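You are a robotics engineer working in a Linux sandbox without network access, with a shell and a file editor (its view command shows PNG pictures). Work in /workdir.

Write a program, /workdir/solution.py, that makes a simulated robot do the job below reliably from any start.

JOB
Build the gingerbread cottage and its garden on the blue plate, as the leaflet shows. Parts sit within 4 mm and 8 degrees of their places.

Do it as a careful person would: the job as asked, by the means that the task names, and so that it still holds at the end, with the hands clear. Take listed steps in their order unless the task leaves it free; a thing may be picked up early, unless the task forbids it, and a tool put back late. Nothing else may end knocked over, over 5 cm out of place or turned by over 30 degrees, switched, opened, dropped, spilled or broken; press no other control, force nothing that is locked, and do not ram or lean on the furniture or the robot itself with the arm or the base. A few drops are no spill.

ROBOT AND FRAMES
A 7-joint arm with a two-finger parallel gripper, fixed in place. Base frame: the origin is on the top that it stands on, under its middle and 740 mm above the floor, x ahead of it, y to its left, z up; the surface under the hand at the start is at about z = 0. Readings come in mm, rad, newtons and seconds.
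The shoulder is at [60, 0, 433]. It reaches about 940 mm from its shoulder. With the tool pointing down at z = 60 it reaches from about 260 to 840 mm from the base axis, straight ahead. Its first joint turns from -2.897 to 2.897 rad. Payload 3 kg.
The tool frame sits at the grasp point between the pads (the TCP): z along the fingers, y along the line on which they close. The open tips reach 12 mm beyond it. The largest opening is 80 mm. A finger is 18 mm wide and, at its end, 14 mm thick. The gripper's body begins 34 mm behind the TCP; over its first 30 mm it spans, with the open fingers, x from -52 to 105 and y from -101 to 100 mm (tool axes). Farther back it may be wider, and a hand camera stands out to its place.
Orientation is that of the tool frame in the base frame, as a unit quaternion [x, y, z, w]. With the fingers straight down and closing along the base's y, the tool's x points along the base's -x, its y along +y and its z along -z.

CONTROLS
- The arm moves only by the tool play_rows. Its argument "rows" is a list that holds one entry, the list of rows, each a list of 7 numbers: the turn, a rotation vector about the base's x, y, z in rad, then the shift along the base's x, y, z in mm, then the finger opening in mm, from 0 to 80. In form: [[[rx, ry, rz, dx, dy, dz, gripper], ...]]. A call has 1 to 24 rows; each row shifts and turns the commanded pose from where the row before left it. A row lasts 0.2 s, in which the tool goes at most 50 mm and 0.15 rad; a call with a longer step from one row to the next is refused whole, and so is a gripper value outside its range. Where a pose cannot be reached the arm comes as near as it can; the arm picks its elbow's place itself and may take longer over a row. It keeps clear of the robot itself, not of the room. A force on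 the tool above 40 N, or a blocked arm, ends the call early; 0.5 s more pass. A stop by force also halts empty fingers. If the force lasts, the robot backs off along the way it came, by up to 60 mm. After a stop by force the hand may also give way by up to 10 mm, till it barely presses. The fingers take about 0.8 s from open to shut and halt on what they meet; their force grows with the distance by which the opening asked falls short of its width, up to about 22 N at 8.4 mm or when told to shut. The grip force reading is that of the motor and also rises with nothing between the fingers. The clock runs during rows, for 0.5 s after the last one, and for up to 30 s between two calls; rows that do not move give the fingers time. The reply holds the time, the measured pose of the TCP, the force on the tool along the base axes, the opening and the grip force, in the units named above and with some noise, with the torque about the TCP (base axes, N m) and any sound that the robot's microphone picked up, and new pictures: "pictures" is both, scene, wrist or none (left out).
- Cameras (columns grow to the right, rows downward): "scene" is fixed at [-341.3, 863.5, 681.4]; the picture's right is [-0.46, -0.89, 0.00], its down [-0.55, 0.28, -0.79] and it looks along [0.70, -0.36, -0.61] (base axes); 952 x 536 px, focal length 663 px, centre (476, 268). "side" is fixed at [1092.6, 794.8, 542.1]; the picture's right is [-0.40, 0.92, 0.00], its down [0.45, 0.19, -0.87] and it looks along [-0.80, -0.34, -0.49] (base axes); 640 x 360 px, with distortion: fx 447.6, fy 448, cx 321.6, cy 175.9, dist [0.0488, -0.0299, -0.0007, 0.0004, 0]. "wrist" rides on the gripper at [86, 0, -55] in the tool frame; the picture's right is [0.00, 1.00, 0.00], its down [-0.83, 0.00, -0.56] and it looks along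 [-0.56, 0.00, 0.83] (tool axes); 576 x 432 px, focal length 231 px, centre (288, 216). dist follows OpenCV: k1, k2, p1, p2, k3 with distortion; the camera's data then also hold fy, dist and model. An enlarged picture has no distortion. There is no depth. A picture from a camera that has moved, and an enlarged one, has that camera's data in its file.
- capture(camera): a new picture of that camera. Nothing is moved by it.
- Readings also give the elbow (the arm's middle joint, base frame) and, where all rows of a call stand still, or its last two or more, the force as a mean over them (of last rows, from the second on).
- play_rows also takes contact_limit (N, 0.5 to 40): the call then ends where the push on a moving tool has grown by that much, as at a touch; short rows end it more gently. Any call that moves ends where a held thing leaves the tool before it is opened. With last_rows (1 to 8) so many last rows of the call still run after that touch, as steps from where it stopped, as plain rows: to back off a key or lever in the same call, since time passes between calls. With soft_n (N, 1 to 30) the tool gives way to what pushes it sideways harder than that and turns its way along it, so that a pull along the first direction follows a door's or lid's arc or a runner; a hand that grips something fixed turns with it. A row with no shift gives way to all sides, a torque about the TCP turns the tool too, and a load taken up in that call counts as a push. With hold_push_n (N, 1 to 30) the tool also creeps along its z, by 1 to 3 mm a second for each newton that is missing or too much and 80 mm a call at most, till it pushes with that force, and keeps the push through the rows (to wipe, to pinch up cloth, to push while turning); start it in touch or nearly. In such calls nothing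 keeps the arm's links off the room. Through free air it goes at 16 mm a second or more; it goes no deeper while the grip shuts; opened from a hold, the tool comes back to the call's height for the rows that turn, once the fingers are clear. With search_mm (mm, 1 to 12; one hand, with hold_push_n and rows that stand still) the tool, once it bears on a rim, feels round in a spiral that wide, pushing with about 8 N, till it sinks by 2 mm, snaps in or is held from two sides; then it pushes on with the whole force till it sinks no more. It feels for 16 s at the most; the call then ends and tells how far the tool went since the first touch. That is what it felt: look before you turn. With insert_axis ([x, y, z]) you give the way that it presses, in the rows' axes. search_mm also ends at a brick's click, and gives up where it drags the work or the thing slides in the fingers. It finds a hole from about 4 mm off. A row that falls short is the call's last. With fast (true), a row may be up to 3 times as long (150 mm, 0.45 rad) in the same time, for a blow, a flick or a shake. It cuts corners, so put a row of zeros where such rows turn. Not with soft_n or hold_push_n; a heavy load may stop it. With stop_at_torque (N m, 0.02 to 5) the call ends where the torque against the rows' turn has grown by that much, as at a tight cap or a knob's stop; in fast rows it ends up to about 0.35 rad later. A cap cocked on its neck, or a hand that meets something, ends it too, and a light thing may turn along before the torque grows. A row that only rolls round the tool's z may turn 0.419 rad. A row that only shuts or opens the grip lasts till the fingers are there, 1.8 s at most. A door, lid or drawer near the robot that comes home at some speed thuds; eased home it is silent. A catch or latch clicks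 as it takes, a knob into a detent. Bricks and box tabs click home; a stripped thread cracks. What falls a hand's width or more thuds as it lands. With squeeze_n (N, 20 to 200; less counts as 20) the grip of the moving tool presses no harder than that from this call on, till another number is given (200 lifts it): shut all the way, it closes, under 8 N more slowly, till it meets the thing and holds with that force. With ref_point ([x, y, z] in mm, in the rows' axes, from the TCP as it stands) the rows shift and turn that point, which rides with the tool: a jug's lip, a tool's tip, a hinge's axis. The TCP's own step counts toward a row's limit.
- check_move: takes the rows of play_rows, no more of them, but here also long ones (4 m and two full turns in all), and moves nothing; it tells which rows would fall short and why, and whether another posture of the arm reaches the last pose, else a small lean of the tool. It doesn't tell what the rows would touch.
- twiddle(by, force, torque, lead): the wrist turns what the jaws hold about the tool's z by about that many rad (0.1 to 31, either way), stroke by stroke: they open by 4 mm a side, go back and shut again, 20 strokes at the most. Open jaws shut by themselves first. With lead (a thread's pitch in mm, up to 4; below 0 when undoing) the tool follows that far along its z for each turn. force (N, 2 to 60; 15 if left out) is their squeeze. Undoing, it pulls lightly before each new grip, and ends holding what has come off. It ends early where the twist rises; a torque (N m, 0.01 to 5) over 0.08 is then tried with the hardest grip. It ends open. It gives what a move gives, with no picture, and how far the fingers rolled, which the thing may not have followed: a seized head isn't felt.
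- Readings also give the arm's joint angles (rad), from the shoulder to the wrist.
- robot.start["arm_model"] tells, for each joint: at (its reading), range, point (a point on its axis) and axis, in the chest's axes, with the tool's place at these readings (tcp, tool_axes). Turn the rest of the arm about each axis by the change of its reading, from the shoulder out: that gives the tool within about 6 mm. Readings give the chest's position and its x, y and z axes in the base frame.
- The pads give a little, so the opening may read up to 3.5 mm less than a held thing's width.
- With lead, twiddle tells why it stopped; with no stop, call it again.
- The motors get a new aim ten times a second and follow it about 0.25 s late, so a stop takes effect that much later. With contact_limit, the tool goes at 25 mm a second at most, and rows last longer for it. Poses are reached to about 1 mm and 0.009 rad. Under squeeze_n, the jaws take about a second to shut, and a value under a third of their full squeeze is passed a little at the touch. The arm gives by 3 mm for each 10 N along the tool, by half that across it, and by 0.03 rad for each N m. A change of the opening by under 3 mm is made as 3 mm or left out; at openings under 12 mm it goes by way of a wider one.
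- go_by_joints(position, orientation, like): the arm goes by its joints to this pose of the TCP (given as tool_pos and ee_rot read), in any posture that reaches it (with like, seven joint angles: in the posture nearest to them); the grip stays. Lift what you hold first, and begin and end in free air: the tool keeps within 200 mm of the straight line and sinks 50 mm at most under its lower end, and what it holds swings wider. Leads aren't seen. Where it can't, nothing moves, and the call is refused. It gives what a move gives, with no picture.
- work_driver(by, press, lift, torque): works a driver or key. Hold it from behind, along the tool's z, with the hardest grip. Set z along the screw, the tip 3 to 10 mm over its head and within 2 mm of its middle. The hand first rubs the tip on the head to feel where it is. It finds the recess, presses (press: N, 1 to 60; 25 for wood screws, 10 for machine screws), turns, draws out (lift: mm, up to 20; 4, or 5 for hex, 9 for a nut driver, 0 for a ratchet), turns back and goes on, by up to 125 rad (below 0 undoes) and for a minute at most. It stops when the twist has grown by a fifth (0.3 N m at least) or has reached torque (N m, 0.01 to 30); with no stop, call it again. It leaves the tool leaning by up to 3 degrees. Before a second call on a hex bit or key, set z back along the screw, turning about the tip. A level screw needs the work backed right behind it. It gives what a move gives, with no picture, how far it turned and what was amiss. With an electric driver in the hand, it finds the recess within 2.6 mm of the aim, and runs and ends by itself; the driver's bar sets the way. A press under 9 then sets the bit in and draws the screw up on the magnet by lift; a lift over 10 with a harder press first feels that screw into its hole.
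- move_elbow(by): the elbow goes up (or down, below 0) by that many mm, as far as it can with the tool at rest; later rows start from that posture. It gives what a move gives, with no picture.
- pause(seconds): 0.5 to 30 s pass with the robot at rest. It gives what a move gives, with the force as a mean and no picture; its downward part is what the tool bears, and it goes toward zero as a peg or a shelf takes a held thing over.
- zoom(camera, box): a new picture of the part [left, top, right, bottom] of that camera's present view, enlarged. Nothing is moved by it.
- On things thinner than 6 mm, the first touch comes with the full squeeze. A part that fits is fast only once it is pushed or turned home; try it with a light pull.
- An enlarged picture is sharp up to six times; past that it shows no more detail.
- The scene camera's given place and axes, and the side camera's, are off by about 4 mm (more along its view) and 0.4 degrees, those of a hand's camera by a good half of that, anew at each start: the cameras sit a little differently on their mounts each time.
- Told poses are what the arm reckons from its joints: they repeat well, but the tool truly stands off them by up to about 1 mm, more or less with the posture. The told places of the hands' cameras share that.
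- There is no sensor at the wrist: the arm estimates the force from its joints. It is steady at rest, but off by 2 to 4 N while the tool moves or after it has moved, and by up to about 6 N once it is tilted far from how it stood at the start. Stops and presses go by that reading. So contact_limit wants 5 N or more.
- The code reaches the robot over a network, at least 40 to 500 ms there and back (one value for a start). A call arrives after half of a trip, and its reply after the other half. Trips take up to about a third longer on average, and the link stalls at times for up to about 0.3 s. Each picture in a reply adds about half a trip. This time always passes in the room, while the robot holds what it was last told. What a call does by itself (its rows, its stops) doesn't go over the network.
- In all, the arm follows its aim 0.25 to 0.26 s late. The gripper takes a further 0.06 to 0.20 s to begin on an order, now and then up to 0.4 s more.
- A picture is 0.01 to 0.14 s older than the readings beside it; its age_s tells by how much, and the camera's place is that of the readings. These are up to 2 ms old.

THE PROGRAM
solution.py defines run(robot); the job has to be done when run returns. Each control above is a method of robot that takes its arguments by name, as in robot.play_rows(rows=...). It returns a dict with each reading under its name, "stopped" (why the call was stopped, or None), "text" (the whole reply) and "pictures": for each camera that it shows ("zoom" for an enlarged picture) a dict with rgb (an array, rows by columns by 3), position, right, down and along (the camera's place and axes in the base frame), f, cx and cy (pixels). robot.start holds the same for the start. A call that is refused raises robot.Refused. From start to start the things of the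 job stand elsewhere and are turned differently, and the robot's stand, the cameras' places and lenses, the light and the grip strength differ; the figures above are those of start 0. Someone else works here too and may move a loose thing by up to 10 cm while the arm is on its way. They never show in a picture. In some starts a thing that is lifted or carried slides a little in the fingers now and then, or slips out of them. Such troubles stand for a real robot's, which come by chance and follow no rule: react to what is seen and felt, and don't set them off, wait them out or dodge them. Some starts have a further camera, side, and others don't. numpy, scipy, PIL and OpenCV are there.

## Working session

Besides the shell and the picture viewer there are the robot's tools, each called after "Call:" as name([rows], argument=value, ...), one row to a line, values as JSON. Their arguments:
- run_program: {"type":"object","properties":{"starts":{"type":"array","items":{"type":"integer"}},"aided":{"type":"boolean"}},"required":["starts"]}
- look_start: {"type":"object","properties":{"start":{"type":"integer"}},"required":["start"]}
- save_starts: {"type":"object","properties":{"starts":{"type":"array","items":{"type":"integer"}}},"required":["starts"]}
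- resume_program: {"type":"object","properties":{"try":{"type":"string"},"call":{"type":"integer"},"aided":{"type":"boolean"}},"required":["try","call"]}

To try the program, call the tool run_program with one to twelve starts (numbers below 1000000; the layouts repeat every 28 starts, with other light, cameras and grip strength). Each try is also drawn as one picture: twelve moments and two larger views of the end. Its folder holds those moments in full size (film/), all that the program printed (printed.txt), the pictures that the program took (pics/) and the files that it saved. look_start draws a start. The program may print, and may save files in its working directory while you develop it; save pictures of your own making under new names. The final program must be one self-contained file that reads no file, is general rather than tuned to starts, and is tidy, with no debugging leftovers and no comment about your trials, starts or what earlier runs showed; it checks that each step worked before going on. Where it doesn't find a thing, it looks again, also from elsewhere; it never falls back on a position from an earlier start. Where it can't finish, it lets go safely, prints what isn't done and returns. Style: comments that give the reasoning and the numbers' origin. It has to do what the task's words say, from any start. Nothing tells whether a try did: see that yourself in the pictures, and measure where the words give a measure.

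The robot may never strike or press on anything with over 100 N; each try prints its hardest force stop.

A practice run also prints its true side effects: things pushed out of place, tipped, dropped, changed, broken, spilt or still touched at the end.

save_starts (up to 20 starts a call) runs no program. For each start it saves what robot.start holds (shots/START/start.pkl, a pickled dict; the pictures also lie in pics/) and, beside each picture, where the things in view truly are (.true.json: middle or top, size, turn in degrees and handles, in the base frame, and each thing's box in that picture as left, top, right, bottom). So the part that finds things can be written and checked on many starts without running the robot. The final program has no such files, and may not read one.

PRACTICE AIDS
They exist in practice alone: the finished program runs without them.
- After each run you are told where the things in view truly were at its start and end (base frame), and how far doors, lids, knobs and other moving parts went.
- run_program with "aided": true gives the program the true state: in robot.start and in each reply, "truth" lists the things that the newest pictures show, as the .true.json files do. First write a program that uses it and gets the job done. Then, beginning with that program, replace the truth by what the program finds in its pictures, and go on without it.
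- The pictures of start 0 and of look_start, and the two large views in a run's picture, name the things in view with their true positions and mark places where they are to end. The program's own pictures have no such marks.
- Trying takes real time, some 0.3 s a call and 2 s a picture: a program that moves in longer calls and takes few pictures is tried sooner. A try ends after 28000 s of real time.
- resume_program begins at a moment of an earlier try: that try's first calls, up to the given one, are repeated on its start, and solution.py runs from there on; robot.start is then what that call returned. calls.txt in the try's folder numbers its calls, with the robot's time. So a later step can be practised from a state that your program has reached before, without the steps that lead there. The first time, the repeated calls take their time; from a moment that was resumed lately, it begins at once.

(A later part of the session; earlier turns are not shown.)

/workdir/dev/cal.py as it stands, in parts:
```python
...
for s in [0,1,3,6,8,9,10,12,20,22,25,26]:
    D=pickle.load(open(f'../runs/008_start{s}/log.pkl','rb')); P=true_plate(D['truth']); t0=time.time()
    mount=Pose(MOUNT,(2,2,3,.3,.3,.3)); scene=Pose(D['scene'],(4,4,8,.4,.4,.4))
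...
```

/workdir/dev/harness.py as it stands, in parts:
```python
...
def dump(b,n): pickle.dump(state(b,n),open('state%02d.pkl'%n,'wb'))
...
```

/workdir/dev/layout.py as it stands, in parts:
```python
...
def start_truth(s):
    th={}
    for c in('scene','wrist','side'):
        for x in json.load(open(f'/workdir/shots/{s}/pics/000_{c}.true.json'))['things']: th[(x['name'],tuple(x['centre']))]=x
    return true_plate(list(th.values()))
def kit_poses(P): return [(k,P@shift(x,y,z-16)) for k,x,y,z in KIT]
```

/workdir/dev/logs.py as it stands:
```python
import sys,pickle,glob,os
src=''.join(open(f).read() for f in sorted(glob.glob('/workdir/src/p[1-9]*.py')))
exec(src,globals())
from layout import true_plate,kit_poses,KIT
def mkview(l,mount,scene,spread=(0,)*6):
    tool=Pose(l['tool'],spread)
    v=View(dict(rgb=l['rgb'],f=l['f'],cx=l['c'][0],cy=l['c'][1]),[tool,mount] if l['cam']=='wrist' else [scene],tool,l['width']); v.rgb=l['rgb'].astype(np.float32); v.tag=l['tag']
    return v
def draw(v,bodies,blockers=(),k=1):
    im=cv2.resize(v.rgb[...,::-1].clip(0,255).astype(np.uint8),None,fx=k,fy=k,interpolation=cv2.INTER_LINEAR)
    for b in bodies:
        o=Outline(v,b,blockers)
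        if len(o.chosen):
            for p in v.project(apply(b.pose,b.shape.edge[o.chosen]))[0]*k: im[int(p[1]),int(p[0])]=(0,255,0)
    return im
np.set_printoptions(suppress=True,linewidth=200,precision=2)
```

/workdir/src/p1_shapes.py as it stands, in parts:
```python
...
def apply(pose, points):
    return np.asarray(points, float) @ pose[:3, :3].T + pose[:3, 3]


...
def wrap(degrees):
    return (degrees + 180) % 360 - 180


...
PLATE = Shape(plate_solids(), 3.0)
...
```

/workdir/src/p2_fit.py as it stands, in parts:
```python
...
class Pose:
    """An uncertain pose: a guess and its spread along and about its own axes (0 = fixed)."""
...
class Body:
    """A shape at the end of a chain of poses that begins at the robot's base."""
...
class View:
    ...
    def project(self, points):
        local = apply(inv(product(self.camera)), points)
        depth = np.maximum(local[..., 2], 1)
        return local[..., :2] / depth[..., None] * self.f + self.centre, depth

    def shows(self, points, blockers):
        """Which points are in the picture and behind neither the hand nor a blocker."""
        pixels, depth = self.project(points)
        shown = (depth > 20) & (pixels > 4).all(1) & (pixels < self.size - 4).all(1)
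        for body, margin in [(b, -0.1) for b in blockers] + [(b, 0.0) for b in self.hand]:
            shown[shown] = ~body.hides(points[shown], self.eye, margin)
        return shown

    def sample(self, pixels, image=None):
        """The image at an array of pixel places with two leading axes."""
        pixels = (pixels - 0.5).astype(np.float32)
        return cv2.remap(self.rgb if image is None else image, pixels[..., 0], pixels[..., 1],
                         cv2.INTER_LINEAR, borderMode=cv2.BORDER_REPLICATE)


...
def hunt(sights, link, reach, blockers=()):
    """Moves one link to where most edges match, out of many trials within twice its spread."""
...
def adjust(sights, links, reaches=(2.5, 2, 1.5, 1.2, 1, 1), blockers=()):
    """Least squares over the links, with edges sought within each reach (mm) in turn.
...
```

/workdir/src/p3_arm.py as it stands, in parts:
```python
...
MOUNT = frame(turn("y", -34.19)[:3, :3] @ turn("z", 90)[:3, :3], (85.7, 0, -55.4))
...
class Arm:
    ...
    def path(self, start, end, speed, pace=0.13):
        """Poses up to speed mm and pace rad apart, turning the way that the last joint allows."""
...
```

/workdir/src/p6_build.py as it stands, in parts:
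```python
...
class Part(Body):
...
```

View /workdir/dev/a.jpg

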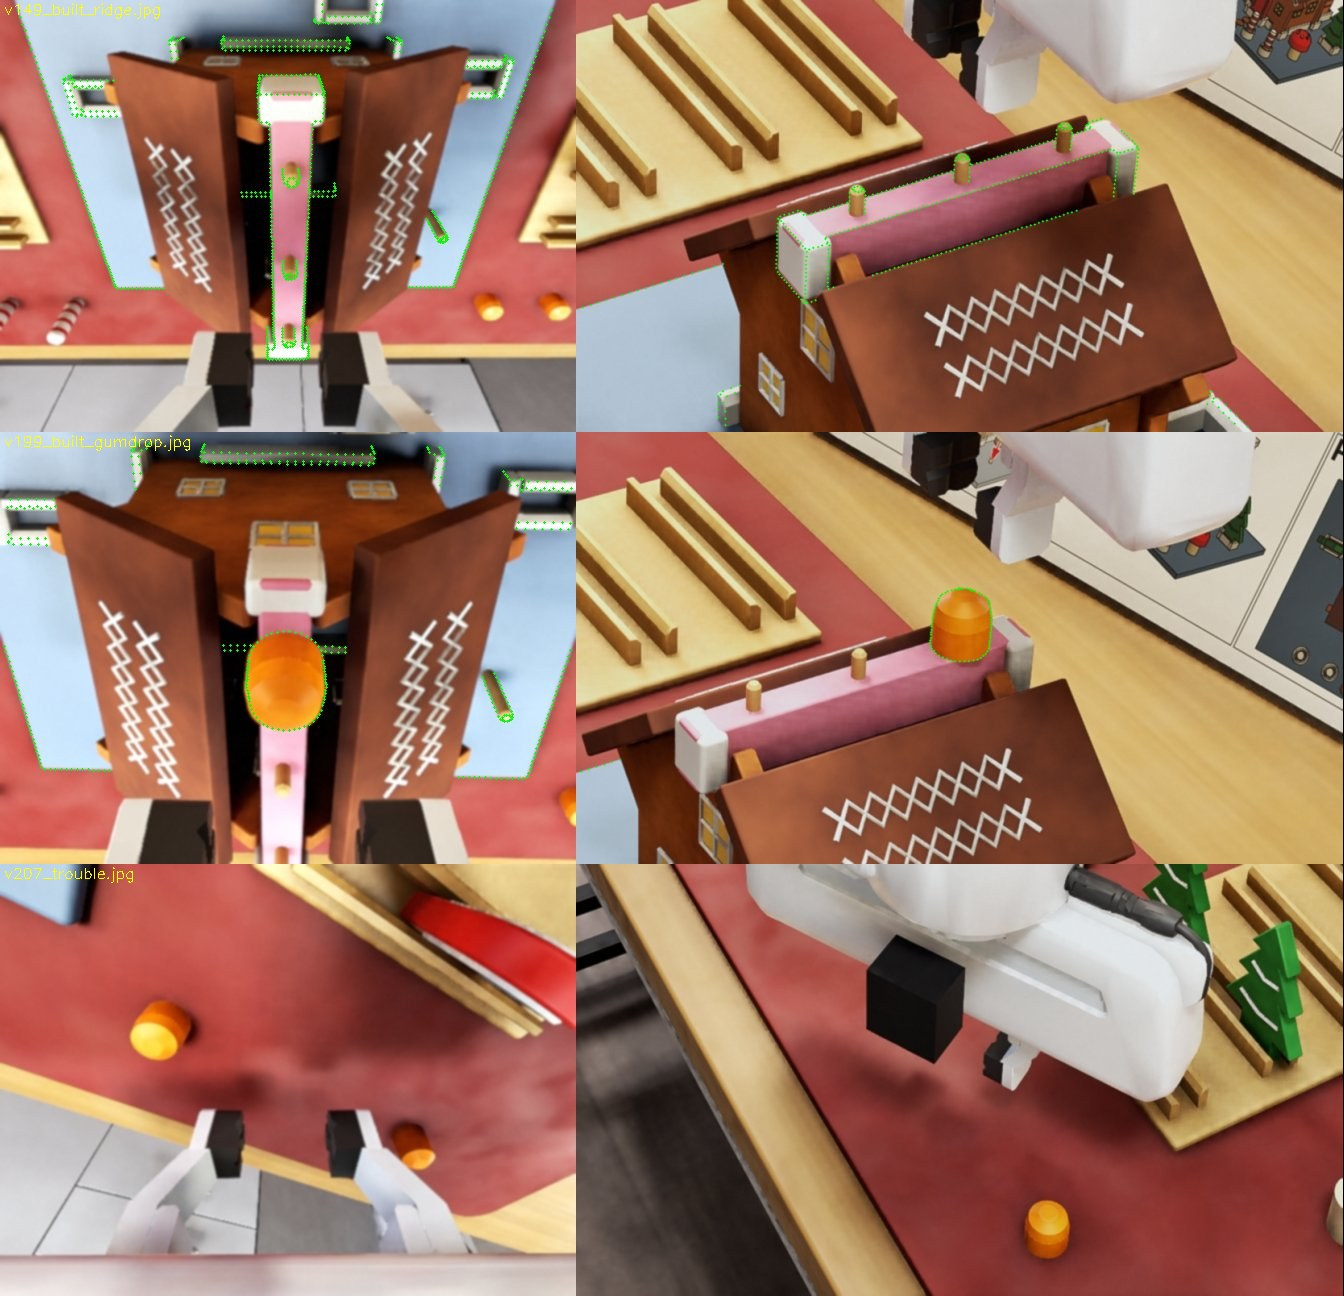

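```bash
cd /workdir/dev; cat prog3.py | head -40; cat layout.py col.py; python3 - <<'E'
import pickle,cv2,numpy as np
ims=[]
for s in (1,3,6,8,9,10,12,20,22,25,26,0):
    L=pickle.load(open(f'../runs/008_start{s}/log.pkl','rb'))
    if s==1: print([(l['tag'],l['rgb'].shape,round(l['f'])) for l in L])
    l=[l for l in L if l['tag']=='high'][0]; im=l['rgb'][...,::-1].astype(np.uint8).copy(); im=cv2.resize(im,(480,360),interpolation=cv2.INTER_AREA); cv2.putText(im,str(s),(5,20),0,0.7,(0,255,255),2); ims.append(im)
cv2.imwrite('a.jpg',np.vstack([np.hstack(ims[i:i+3]) for i in range(0,12,3)]),[1,88])
E
```

```text
import pickle,time
def run(robot):
    t0=time.time()
    arm=Arm(robot); log=[]
    pl=[t for t in robot.start['truth'] if t['name']=='cottage plate'][0]
    P=shift(*pl['centre'][:2],16)@turn('z',pl['yaw']); az=heading(P[:3,3])
    def go(*w):
        s=arm.move(*w); print(s,twist(inv(w[-1])@arm.pose).round(2),arm.reply['joint angles'],round(lean_and_yaw(arm.pose)[1]))
    def shot(tag,cam,pts,m=8):
        v=arm.look(cam,pts,m); log.append(dict(tag=tag,cam=cam,rgb=v.rgb.round().astype(np.uint8),f=v.f,c=v.centre,tool=v.tool.value,pose=arm.pose,width=arm.width,q=arm.reply['joint angles']))
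    up=arm.pose; up[2,3]=380
    first=viewpoint(P[:3,3],az+20,400,0.3)
    go(up,first)
    C=apply(P,PLATE.corners)
    shot('high','wrist',None); shot('scene','scene',None); shot('scplate','scene',C)
    for yaw,h,sl,lean in[(-60,230,0.5,0),(-60,200,-0.1,25),(30,200,0.1,0),(120,230,0.5,0),(120,230,0.9,-20),(170,230,0.2,0)]:
        go(viewpoint(P[:3,3],az+yaw,h,sl,lean))
        shot('cal','wrist',C,0)
    for g in(80,30):
        arm.opening=g; arm.play([[0]*6+[g]]*3)
        if g==80:
            for s in(-1,1): shot('fing','wrist',apply(arm.pose,box((-9,9),(s*40,s*55),(-8,12))),6)
        else: shot('fing','wrist',apply(arm.pose,box((-9,9),(-30,30),(-8,12))),6)
    arm.opening=80
    yp=heading(P[:3,0])
    for x,yaw in[(-280,yp-90),(-280,yp-180),(0,yp-180),(280,yp-180),(280,yp-90)]:
        t=apply(P,(x,-20,0)); go(viewpoint(t,yaw,330,0.3))
        shot('survey','wrist',apply(P,box((x-160,x+160),(-180,130),(0,))),0)
    for x in(-280,280): shot('scsurvey','scene',apply(P,box((x-160,x+160),(-180,130),(0,100))),0)
    pickle.dump(dict(log=log,scene=arm.scene.value,truth=robot.start['truth'],off=arm.told_offset),open('log.pkl','wb'))
    print('real',time.time()-t0)
import sys; sys.path.insert(0,'/workdir/src')
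from p1_shapes import *
import json,pickle
KIT=[('gable',-235,45,13),('gable',-235,95,13),('wall',-235,-5,13),('wall',-235,-55,13),('roof panel',235,45,13),('roof panel',235,95,13),('ridge',0,-160,8),
 ('gumdrop',170,-135,8),('gumdrop',225,-135,8),('gumdrop',280,-135,8),('chimney',360,85,8),('door',235,-55,13),('tree',201,-5,13),('tree',269,-5,13),
 ('post',-340,-135,8),('post',-285,-135,8),('post',-230,-135,8),('post',-175,-135,8),('stem',360,-25,8),('cap',-360,-25,8)]
def true_plate(things):
    by=lambda n:[np.array(t['centre'][:2]) for t in things if n in t['name']]
    src=[];dst=[]
    for n,k in[('plate',[(0,0)]),('gable',[(-235,70)]),('wall',[(-235,-30)]),('panel',[(235,70)]),('ridge',[(0,-160)]),('gumdrop',[(225,-135)]),('chimney',[(360,85)]),('door',[(235,-55)]),('tree',[(235,-5)]),('post',[(-340,-135)])]:
        src+=k; dst.append(np.mean(by(n),0))
    src=np.array(src,float);dst=np.array(dst); a=(src-src.mean(0))@[1,1j]; b=(dst-dst.mean(0))@[1,1j]
    yaw=np.degrees(np.angle((b*a.conj()).sum())); T=turn('z',yaw); T[:2,3]=dst.mean(0)-T[:2,:2]@src.mean(0); T[2,3]=16
    return T
def start_truth(s):
    th={}
    for c in('scene','wrist','side'):
        for x in json.load(open(f'/workdir/shots/{s}/pics/000_{c}.true.json'))['things']: th[(x['name'],tuple(x['centre']))]=x
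    return true_plate(list(th.values()))
def kit_poses(P): return [(k,P@shift(x,y,z-16)) for k,x,y,z in KIT]
from layout import *
from tools import proj
import collections
D=collections.defaultdict(list)
for s in range(28):
    d=pickle.load(open(f'../shots/{s}/start.pkl','rb')); P=start_truth(s); p=d['pictures']['wrist']
    B=[(SHAPES[k],T) for k,T in kit_poses(P)]+[(PLATE,P)]
    T0=frame(Rotation.from_quat(d['ee_rot']).as_matrix(),d['tool_pos'])
    occ=B+[(FINGER,T0@turn('z',a)@shift(0,40,0)) for a in(0,180)]+[(HAND,T0)]
    extra=[('mat',apply(P,np.c_[np.random.uniform(-390,390,3000),np.random.uniform(-170,110,3000),np.full(3000,-8.)])),('rack',apply(P,np.c_[np.random.choice([-235,235],500)+np.random.uniform(-50,50,500),np.random.uniform(-60,100,500),np.full(500,-3.)])),('table',apply(P,np.c_[np.random.uniform(-50,390,500),np.random.uniform(150,170,500),np.full(500,-8.)]))]
    pts=[(c,apply(T,S.skin[(S.skin_colour==c)])) for S,T in B for c in set(S.colours)]+extra
    for c,X in pts:
        ok=np.ones(len(X),bool)
        for S,T in occ: ok&=~S.hides(apply(inv(T),X),apply(inv(T),p['position']))
        X=X[ok]; uv=proj(p,X); z=(X-p['position'])@p['along']; ok=(uv>2).all(1)&(uv<[574,400]).all(1)&(z>0)&(z<420); uv=uv[ok].astype(int)
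        if len(uv)>30: D[c].append((s,p['rgb'][uv[:,1],uv[:,0]]))
im=np.zeros((len(D)*26,28*60+100,3),np.uint8)
for i,(c,L) in enumerate(D.items()):
    cv2.putText(im,c,(2,i*26+18),0,.55,(255,255,255))
    for s in range(28):
        v=[x for t,x in L if t==s]
        if v:
            v=np.vstack(v); v=v[np.argsort(v.astype(int).sum(1))]; im[i*26:i*26+24,100+s*60:100+s*60+58]=v[np.linspace(0.05*len(v),0.95*len(v),58).astype(int)][None]
cv2.imwrite('a.png',im[...,::-1])Traceback (most recent call last):
  File "<stdin>", line 5, in <module>
TypeError: string indices must be integers, not 'str'
```

View /workdir/dev/a.jpg

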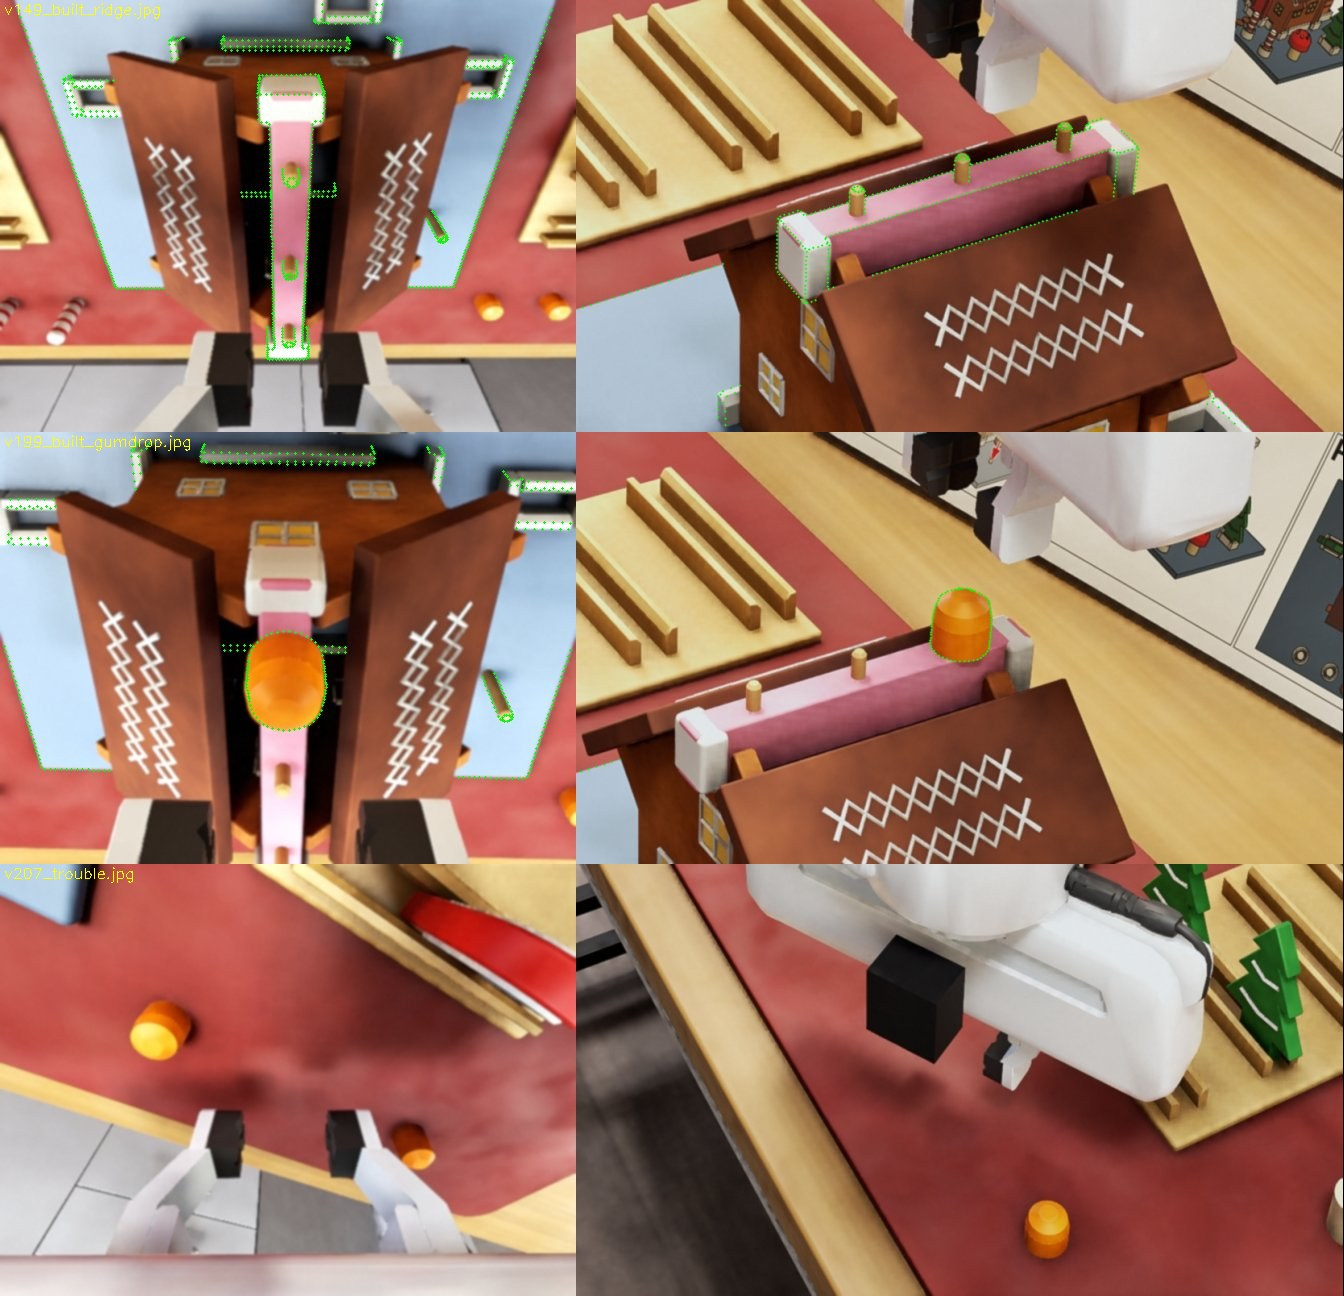

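```bash
cd /workdir/dev; python3 - <<'E'
import pickle,cv2,numpy as np
ims=[]
for s in (1,3,6,8,9,10,12,20,22,25,26,0):
    L=pickle.load(open(f'../runs/008_start{s}/log.pkl','rb'))['log']
    if s==1: print([(l['tag'],l['rgb'].shape[:2],round(l['f'])) for l in L])
    l=[l for l in L if l['tag']=='survey'][3]; im=l['rgb'][...,::-1].astype(np.uint8).copy(); im=cv2.resize(im,(448,336),interpolation=cv2.INTER_AREA); cv2.putText(im,str(s),(5,20),0,0.7,(0,255,255),2); ims.append(im)
cv2.imwrite('a.jpg',np.vstack([np.hstack(ims[i:i+3]) for i in range(0,12,3)]),[1,88])
E
```

```text
[('high', (432, 576), 231), ('scene', (536, 952), 575), ('scplate', (536, 952), 1812), ('cal', (432, 576), 395), ('cal', (432, 576), 324), ('cal', (432, 576), 250), ('cal', (432, 576), 398), ('cal', (432, 576), 497), ('cal', (432, 576), 357), ('fing', (432, 576), 1010), ('fing', (432, 576), 1010), ('fing', (432, 576), 673), ('survey', (432, 576), 429), ('survey', (432, 576), 431), ('survey', (432, 576), 431), ('survey', (432, 576), 430), ('survey', (432, 576), 431), ('scsurvey', (536, 952), 1100), ('scsurvey', (536, 952), 1559)]
```

View /workdir/dev/a.jpg

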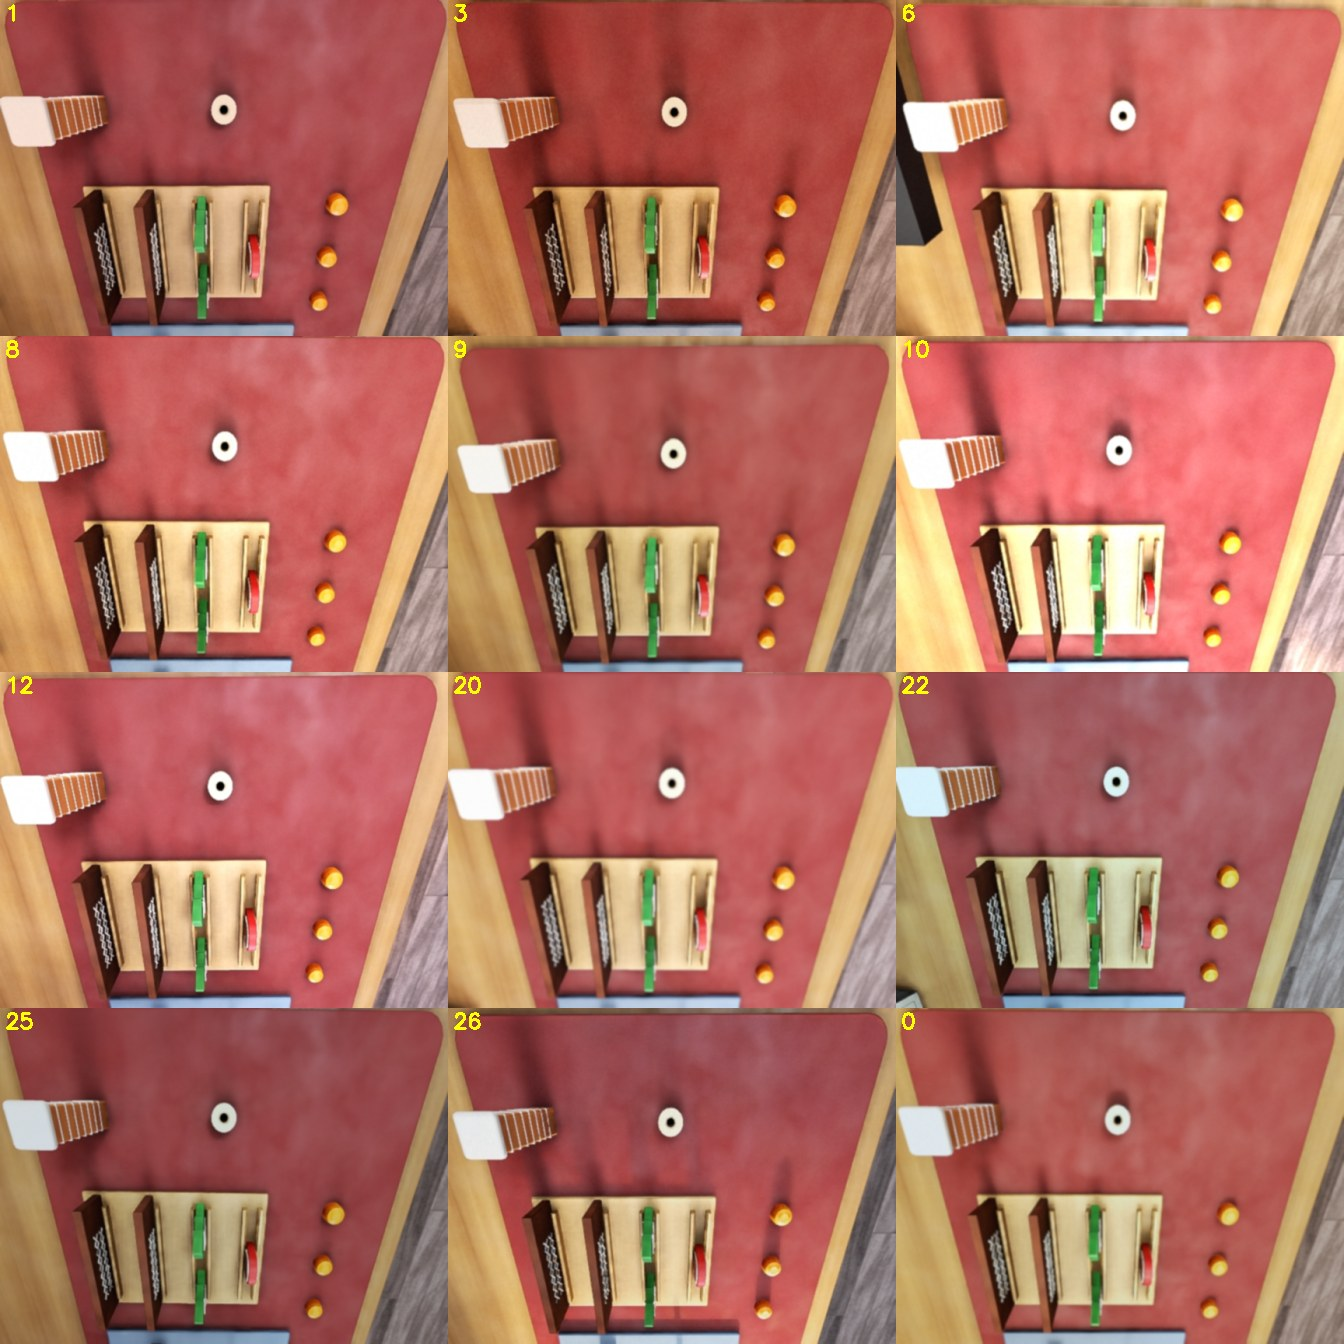

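```bash
cd /workdir/dev; cat > data.py <<'E'
from logs import *
from layout import start_truth
STARTS=(0,1,3,6,8,9,10,12,20,22,25,26)
def load(s):
    """calibrated views of a start (cached)"""
    d=pickle.load(open(f'../runs/008_start{s}/log.pkl','rb')); L=d['log']; P=start_truth(s)
    mount=Pose(MOUNT,(2,2,3,.3,.3,.3)); scene=Pose(d['scene'],(4,4,8,.4,.4,.4)); plate=Body(PLATE,Pose(P,(5,5,3,.1,.1,2)))
    V=[mkview(l,mount,scene) for l in L]; f=f'cal{s}.pkl'
    if os.path.exists(f): mount.value,scene.value,plate.chain[0].value=pickle.load(open(f,'rb'))
    else:
        adjust([(v,plate) for v in V if v.tag=='cal'],[plate.chain[0],mount],(5,5,4,3,2,2,1,1,.7))
        S=[(v,plate) for v in V if v.tag=='scplate']; hunt(S,scene,20); adjust(S,[scene],(5,4,3,2,2,1.5,1,1))
        pickle.dump((mount.value,scene.value,plate.pose),open(f,'wb'))
    return V,plate,[Part(k,Pose(p)) for k,p in kit_poses(plate.pose)]
E
cat > col2.py <<'E'
from data import *
import collections
D=collections.defaultdict(list)
for s in STARTS:
    V,plate,parts=load(s); B=[plate]+parts; P=plate.pose; rnd=np.random.default_rng(0)
    mat=apply(P,np.c_[rnd.uniform(-390,390,3000),rnd.uniform(-170,110,3000),np.full(3000,-8.)]); q=apply(inv(P),mat); mat=mat[~((np.abs(np.abs(q[:,0])-235)<75)&(q[:,1]>-85))]
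    ex=[('mat',mat),('rack',apply(P,np.c_[rnd.choice([-235,235],500)+rnd.uniform(-50,50,500),rnd.uniform(-60,100,500),np.full(500,-3.)]))]
    for cam in('survey','scsurvey'):
        G=collections.defaultdict(list)
        for v in V:
            if v.tag!=cam: continue
            hsv=cv2.cvtColor(v.rgb/255,cv2.COLOR_RGB2HSV)
            for name,X in ex+[(getattr(b,'kind','plate')+' '+c,apply(b.pose,b.shape.skin[b.shape.skin_colour==c][::2])) for b in B for c in set(b.shape.colours)]:
                X=X[v.shows(X,B)]
                if len(X): p=v.project(X)[0].astype(int); G[name].append(hsv[p[:,1],p[:,0]])
        for n,x in G.items():
            x=np.vstack(x); x[:,0]=wrap(x[:,0]) if 'blue' not in n else x[:,0]; D[(n,cam)].append(np.percentile(x*(1,100,100),(25,50,75),axis=0))
for (n,cam),x in sorted(D.items()):
    if n in('plate wood','plate orange','ridge wood') or 'window' in n: continue
    x=np.array(x); print('%-18s %-2s'%(n,cam[:2]),*['| %4.0f [%4.0f %4.0f %4.0f] %4.0f'%(x[:,0,k].min(),x[:,1,k].min(),np.median(x[:,1,k]),x[:,1,k].max(),x[:,2,k].max()) for k in range(3)])
E
python3 col2.py; python3 - <<'E'
import pickle,cv2,numpy as np
ims=[]
for s in (10,22,3):
    L=pickle.load(open(f'/workdir/runs/008_start{s}/log.pkl','rb'))['log']
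    for k in (0,1,2):
        l=[l for l in L if l['tag']=='survey'][k]; im=l['rgb'][...,::-1].astype(np.uint8).copy(); im=cv2.resize(im,(448,336),interpolation=cv2.INTER_AREA); ims.append(im)
cv2.imwrite('a.jpg',np.vstack([np.hstack(ims[i:i+3]) for i in range(0,9,3)]),[1,88])
E
```

```text
Traceback (most recent call last):
  File "/workdir/dev/col2.py", line 5, in <module>
    V,plate,parts=load(s); B=[plate]+parts; P=plate.pose; rnd=np.random.default_rng(0)
                  ~~~~^^^
  File "/workdir/dev/data.py", line 9, in load
    if os.path.exists(f): mount.value,scene.value,plate.chain[0].value=pickle.load(open(f,'rb'))
                          ^^^^^^^^^^^^^^^^^^^^^^^^^^^^^^^^^^^^^^^^^^^^
ValueError: too many values to unpack (expected 3)
```

View /workdir/dev/a.jpg

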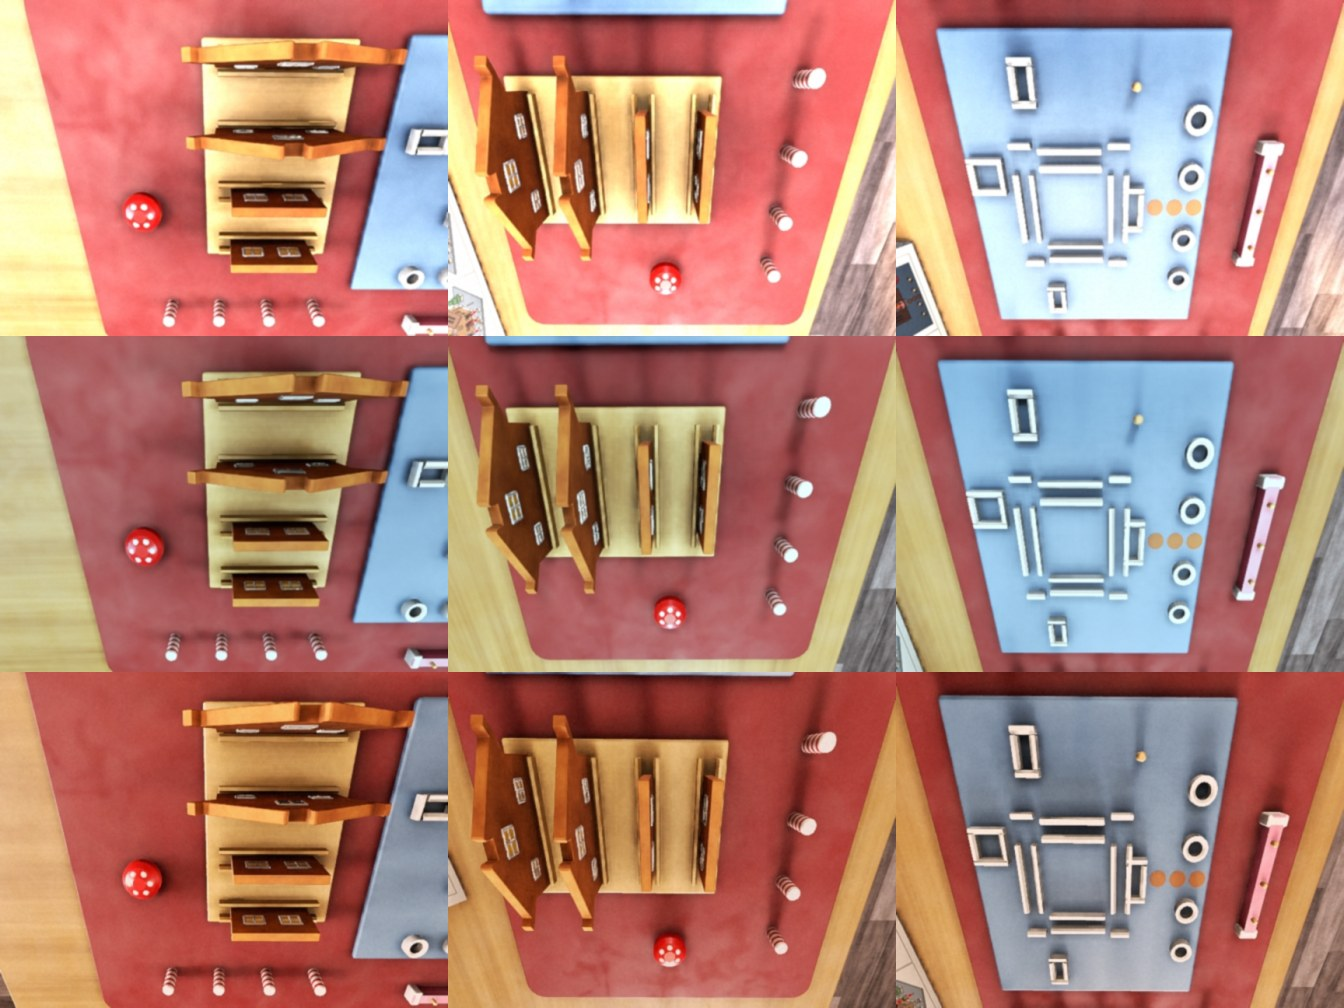

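```bash
cd /workdir/dev; sed -i "s/f=f'cal{s}.pkl'/f=f'calib{s}.pkl'/" data.py; time python3 col2.py
```

```text
cap red            sc |   -6 [  -2    1    3]    5 |   37 [  61   71   79]   91 |   71 [  84   88   95]   98
cap red            su |   -2 [  -0    1    3]    5 |   35 [  68   75   82]   92 |   69 [  78   87   96]   99
chimney fudge      sc |   17 [  18   22   29]   35 |   32 [  51   64   81]   83 |   51 [  57   74   83]   91
chimney fudge      su |   16 [  20   21   27]   40 |   10 [  32   42   49]   65 |   54 [  65   82   95]   99
chimney white      sc | -163 [-146   20   49]  180 |    0 [   1    3   21]   30 |   77 [  90   97  100]  100
chimney white      su | -164 [-162    7   36]  120 |    0 [   0    2   16]   32 |   62 [  85   95  100]  100
door red           sc |   -4 [  -1    4    5]   16 |   25 [  45   73   77]   95 |   44 [  58   68   75]   91
door red           su |    2 [   6    8   13]   23 |   32 [  53   61   73]   91 |   31 [  47   58   74]   93
gable ginger       sc |   16 [  16   20   21]   24 |   62 [  78   84   91]   93 |   34 [  39   48   74]   79
gable ginger       su |   15 [  18   19   22]   26 |   60 [  75   81   85]   89 |   24 [  34   45   64]   71
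gumdrop orange     sc |   16 [  22   28   33]   44 |   60 [  78   81   85]   97 |   60 [  74   86   93]   98
gumdrop orange     su |   17 [  26   27   33]   54 |   58 [  72   77   85]   94 |   52 [  66   82   95]   99
mat                sc |  -11 [  -7    0    5]    5 |   38 [  50   53   63]   67 |   59 [  64   70   82]   91
mat                su |   -4 [  -4    1    4]    5 |   44 [  47   56   66]   68 |   51 [  56   71   89]   97
plate blue         sc |  206 [ 207  210  264]  334 |    3 [   5   22   35]   39 |   55 [  68   77   94]   98
plate blue         su |  196 [ 206  210  217]  222 |   10 [  13   22   34]   38 |   55 [  65   80   99]  100
plate white        sc | -154 [-150    6   44]  120 |    1 [   4    6   23]   27 |   35 [  49   66   79]   92
plate white        su | -170 [-162  -44   40]   80 |    0 [   3    4   15]   21 |   48 [  63   72   88]   99
post red           sc |  -12 [ -10    1    5]   11 |   18 [  25   53   63]   85 |   41 [  51   63   71]   79
post red           su |   -2 [  -1    4    9]   12 |   24 [  31   43   52]   62 |   40 [  49   63   75]   88
post white         sc |  -34 [ -11    3   12]   27 |    3 [  12   26   46]   65 |   47 [  59   75   86]   96
post white         su |   -7 [   0    5   11]   15 |    5 [  21   30   42]   55 |   49 [  61   75   91]   99
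rack               sc |   26 [  28   37   41]   43 |   31 [  35   44   58]   74 |   41 [  76   80   93]   98
rack               su |   28 [  30   37   49]   56 |   24 [  33   44   56]   62 |   52 [  64   78   98]  100
ridge pink         sc |  -30 [ -25  -11   -2]    4 |   13 [  33   52   61]   69 |   31 [  39   53   82]   98
ridge pink         su |  -63 [ -14   -9   -3]   -1 |    6 [  42   57   65]   70 |   25 [  33   43   59]   99
ridge white        sc |  -90 [ -36    4   17]   30 |    3 [   6   14   36]   52 |   44 [  59   76   89]   95
ridge white        su | -153 [ -45    7   18]   27 |    2 [   9   13   24]   36 |   39 [  67   77   91]   99
roof panel brown   sc |    0 [  11   15   17]   27 |   25 [  54   73   85]   90 |   13 [  19   25   32]   56
roof panel brown   su |    7 [  11   16   21]   40 |   11 [  51   59   69]   83 |   16 [  25   30   44]   67
stem cream         sc |   19 [  25   34   42]   54 |    4 [  13   25   50]   55 |   50 [  62   76   89]   99
stem cream         su | -102 [  20   30   37]   64 |    0 [   6   13   24]   37 |   50 [  69   85   95]  100
tree green         sc |   75 [  97  111  121]  132 |   31 [  50   62   69]   74 |   24 [  30   40   47]   69
tree green         su |   45 [  74   92  124]  132 |   16 [  40   48   53]   67 |   19 [  43   52   61]   83
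wall ginger        sc |   15 [  16   19   21]   32 |   55 [  71   82   89]   92 |   29 [  40   50   75]   82
wall ginger        su |   11 [  16   20   23]   32 |   58 [  69   77   84]   95 |   16 [  25   35   47]   83
real	0m12.611s
user	0m24.377s
sys	0m0.216s
```

```bash
cd /workdir/dev; cat > rack.py <<'E'
from data import *
V,plate,parts=load(3); P=plate.pose; out=[]
for k,cx in((1,-235),(3,235)):
  for z in(-3,7):
    v=[v for v in V if v.tag=='survey'][k]; g=np.stack(np.meshgrid(np.arange(cx-85,cx+85,.5),np.arange(135,-95,-.5)),-1); X=apply(P,np.dstack([g,np.full(g.shape[:2],z)]))
    im=v.sample(v.project(X)[0])[...,::-1].astype(np.uint8).copy()
    for x in range(-80,85,20): cv2.putText(im,str(x),((x+85)*2-8,12),0,.35,(255,255,255)); im[14:22,(x+85)*2]=255
    for y in range(-80,135,20): cv2.putText(im,str(y),(0,(135-y)*2+3),0,.35,(255,255,255)); im[(135-y)*2,24:34]=255
    out.append(im)
cv2.imwrite('a.jpg',np.hstack(out),[1,92])
E
python3 rack.py
```

```text
(no output)
```

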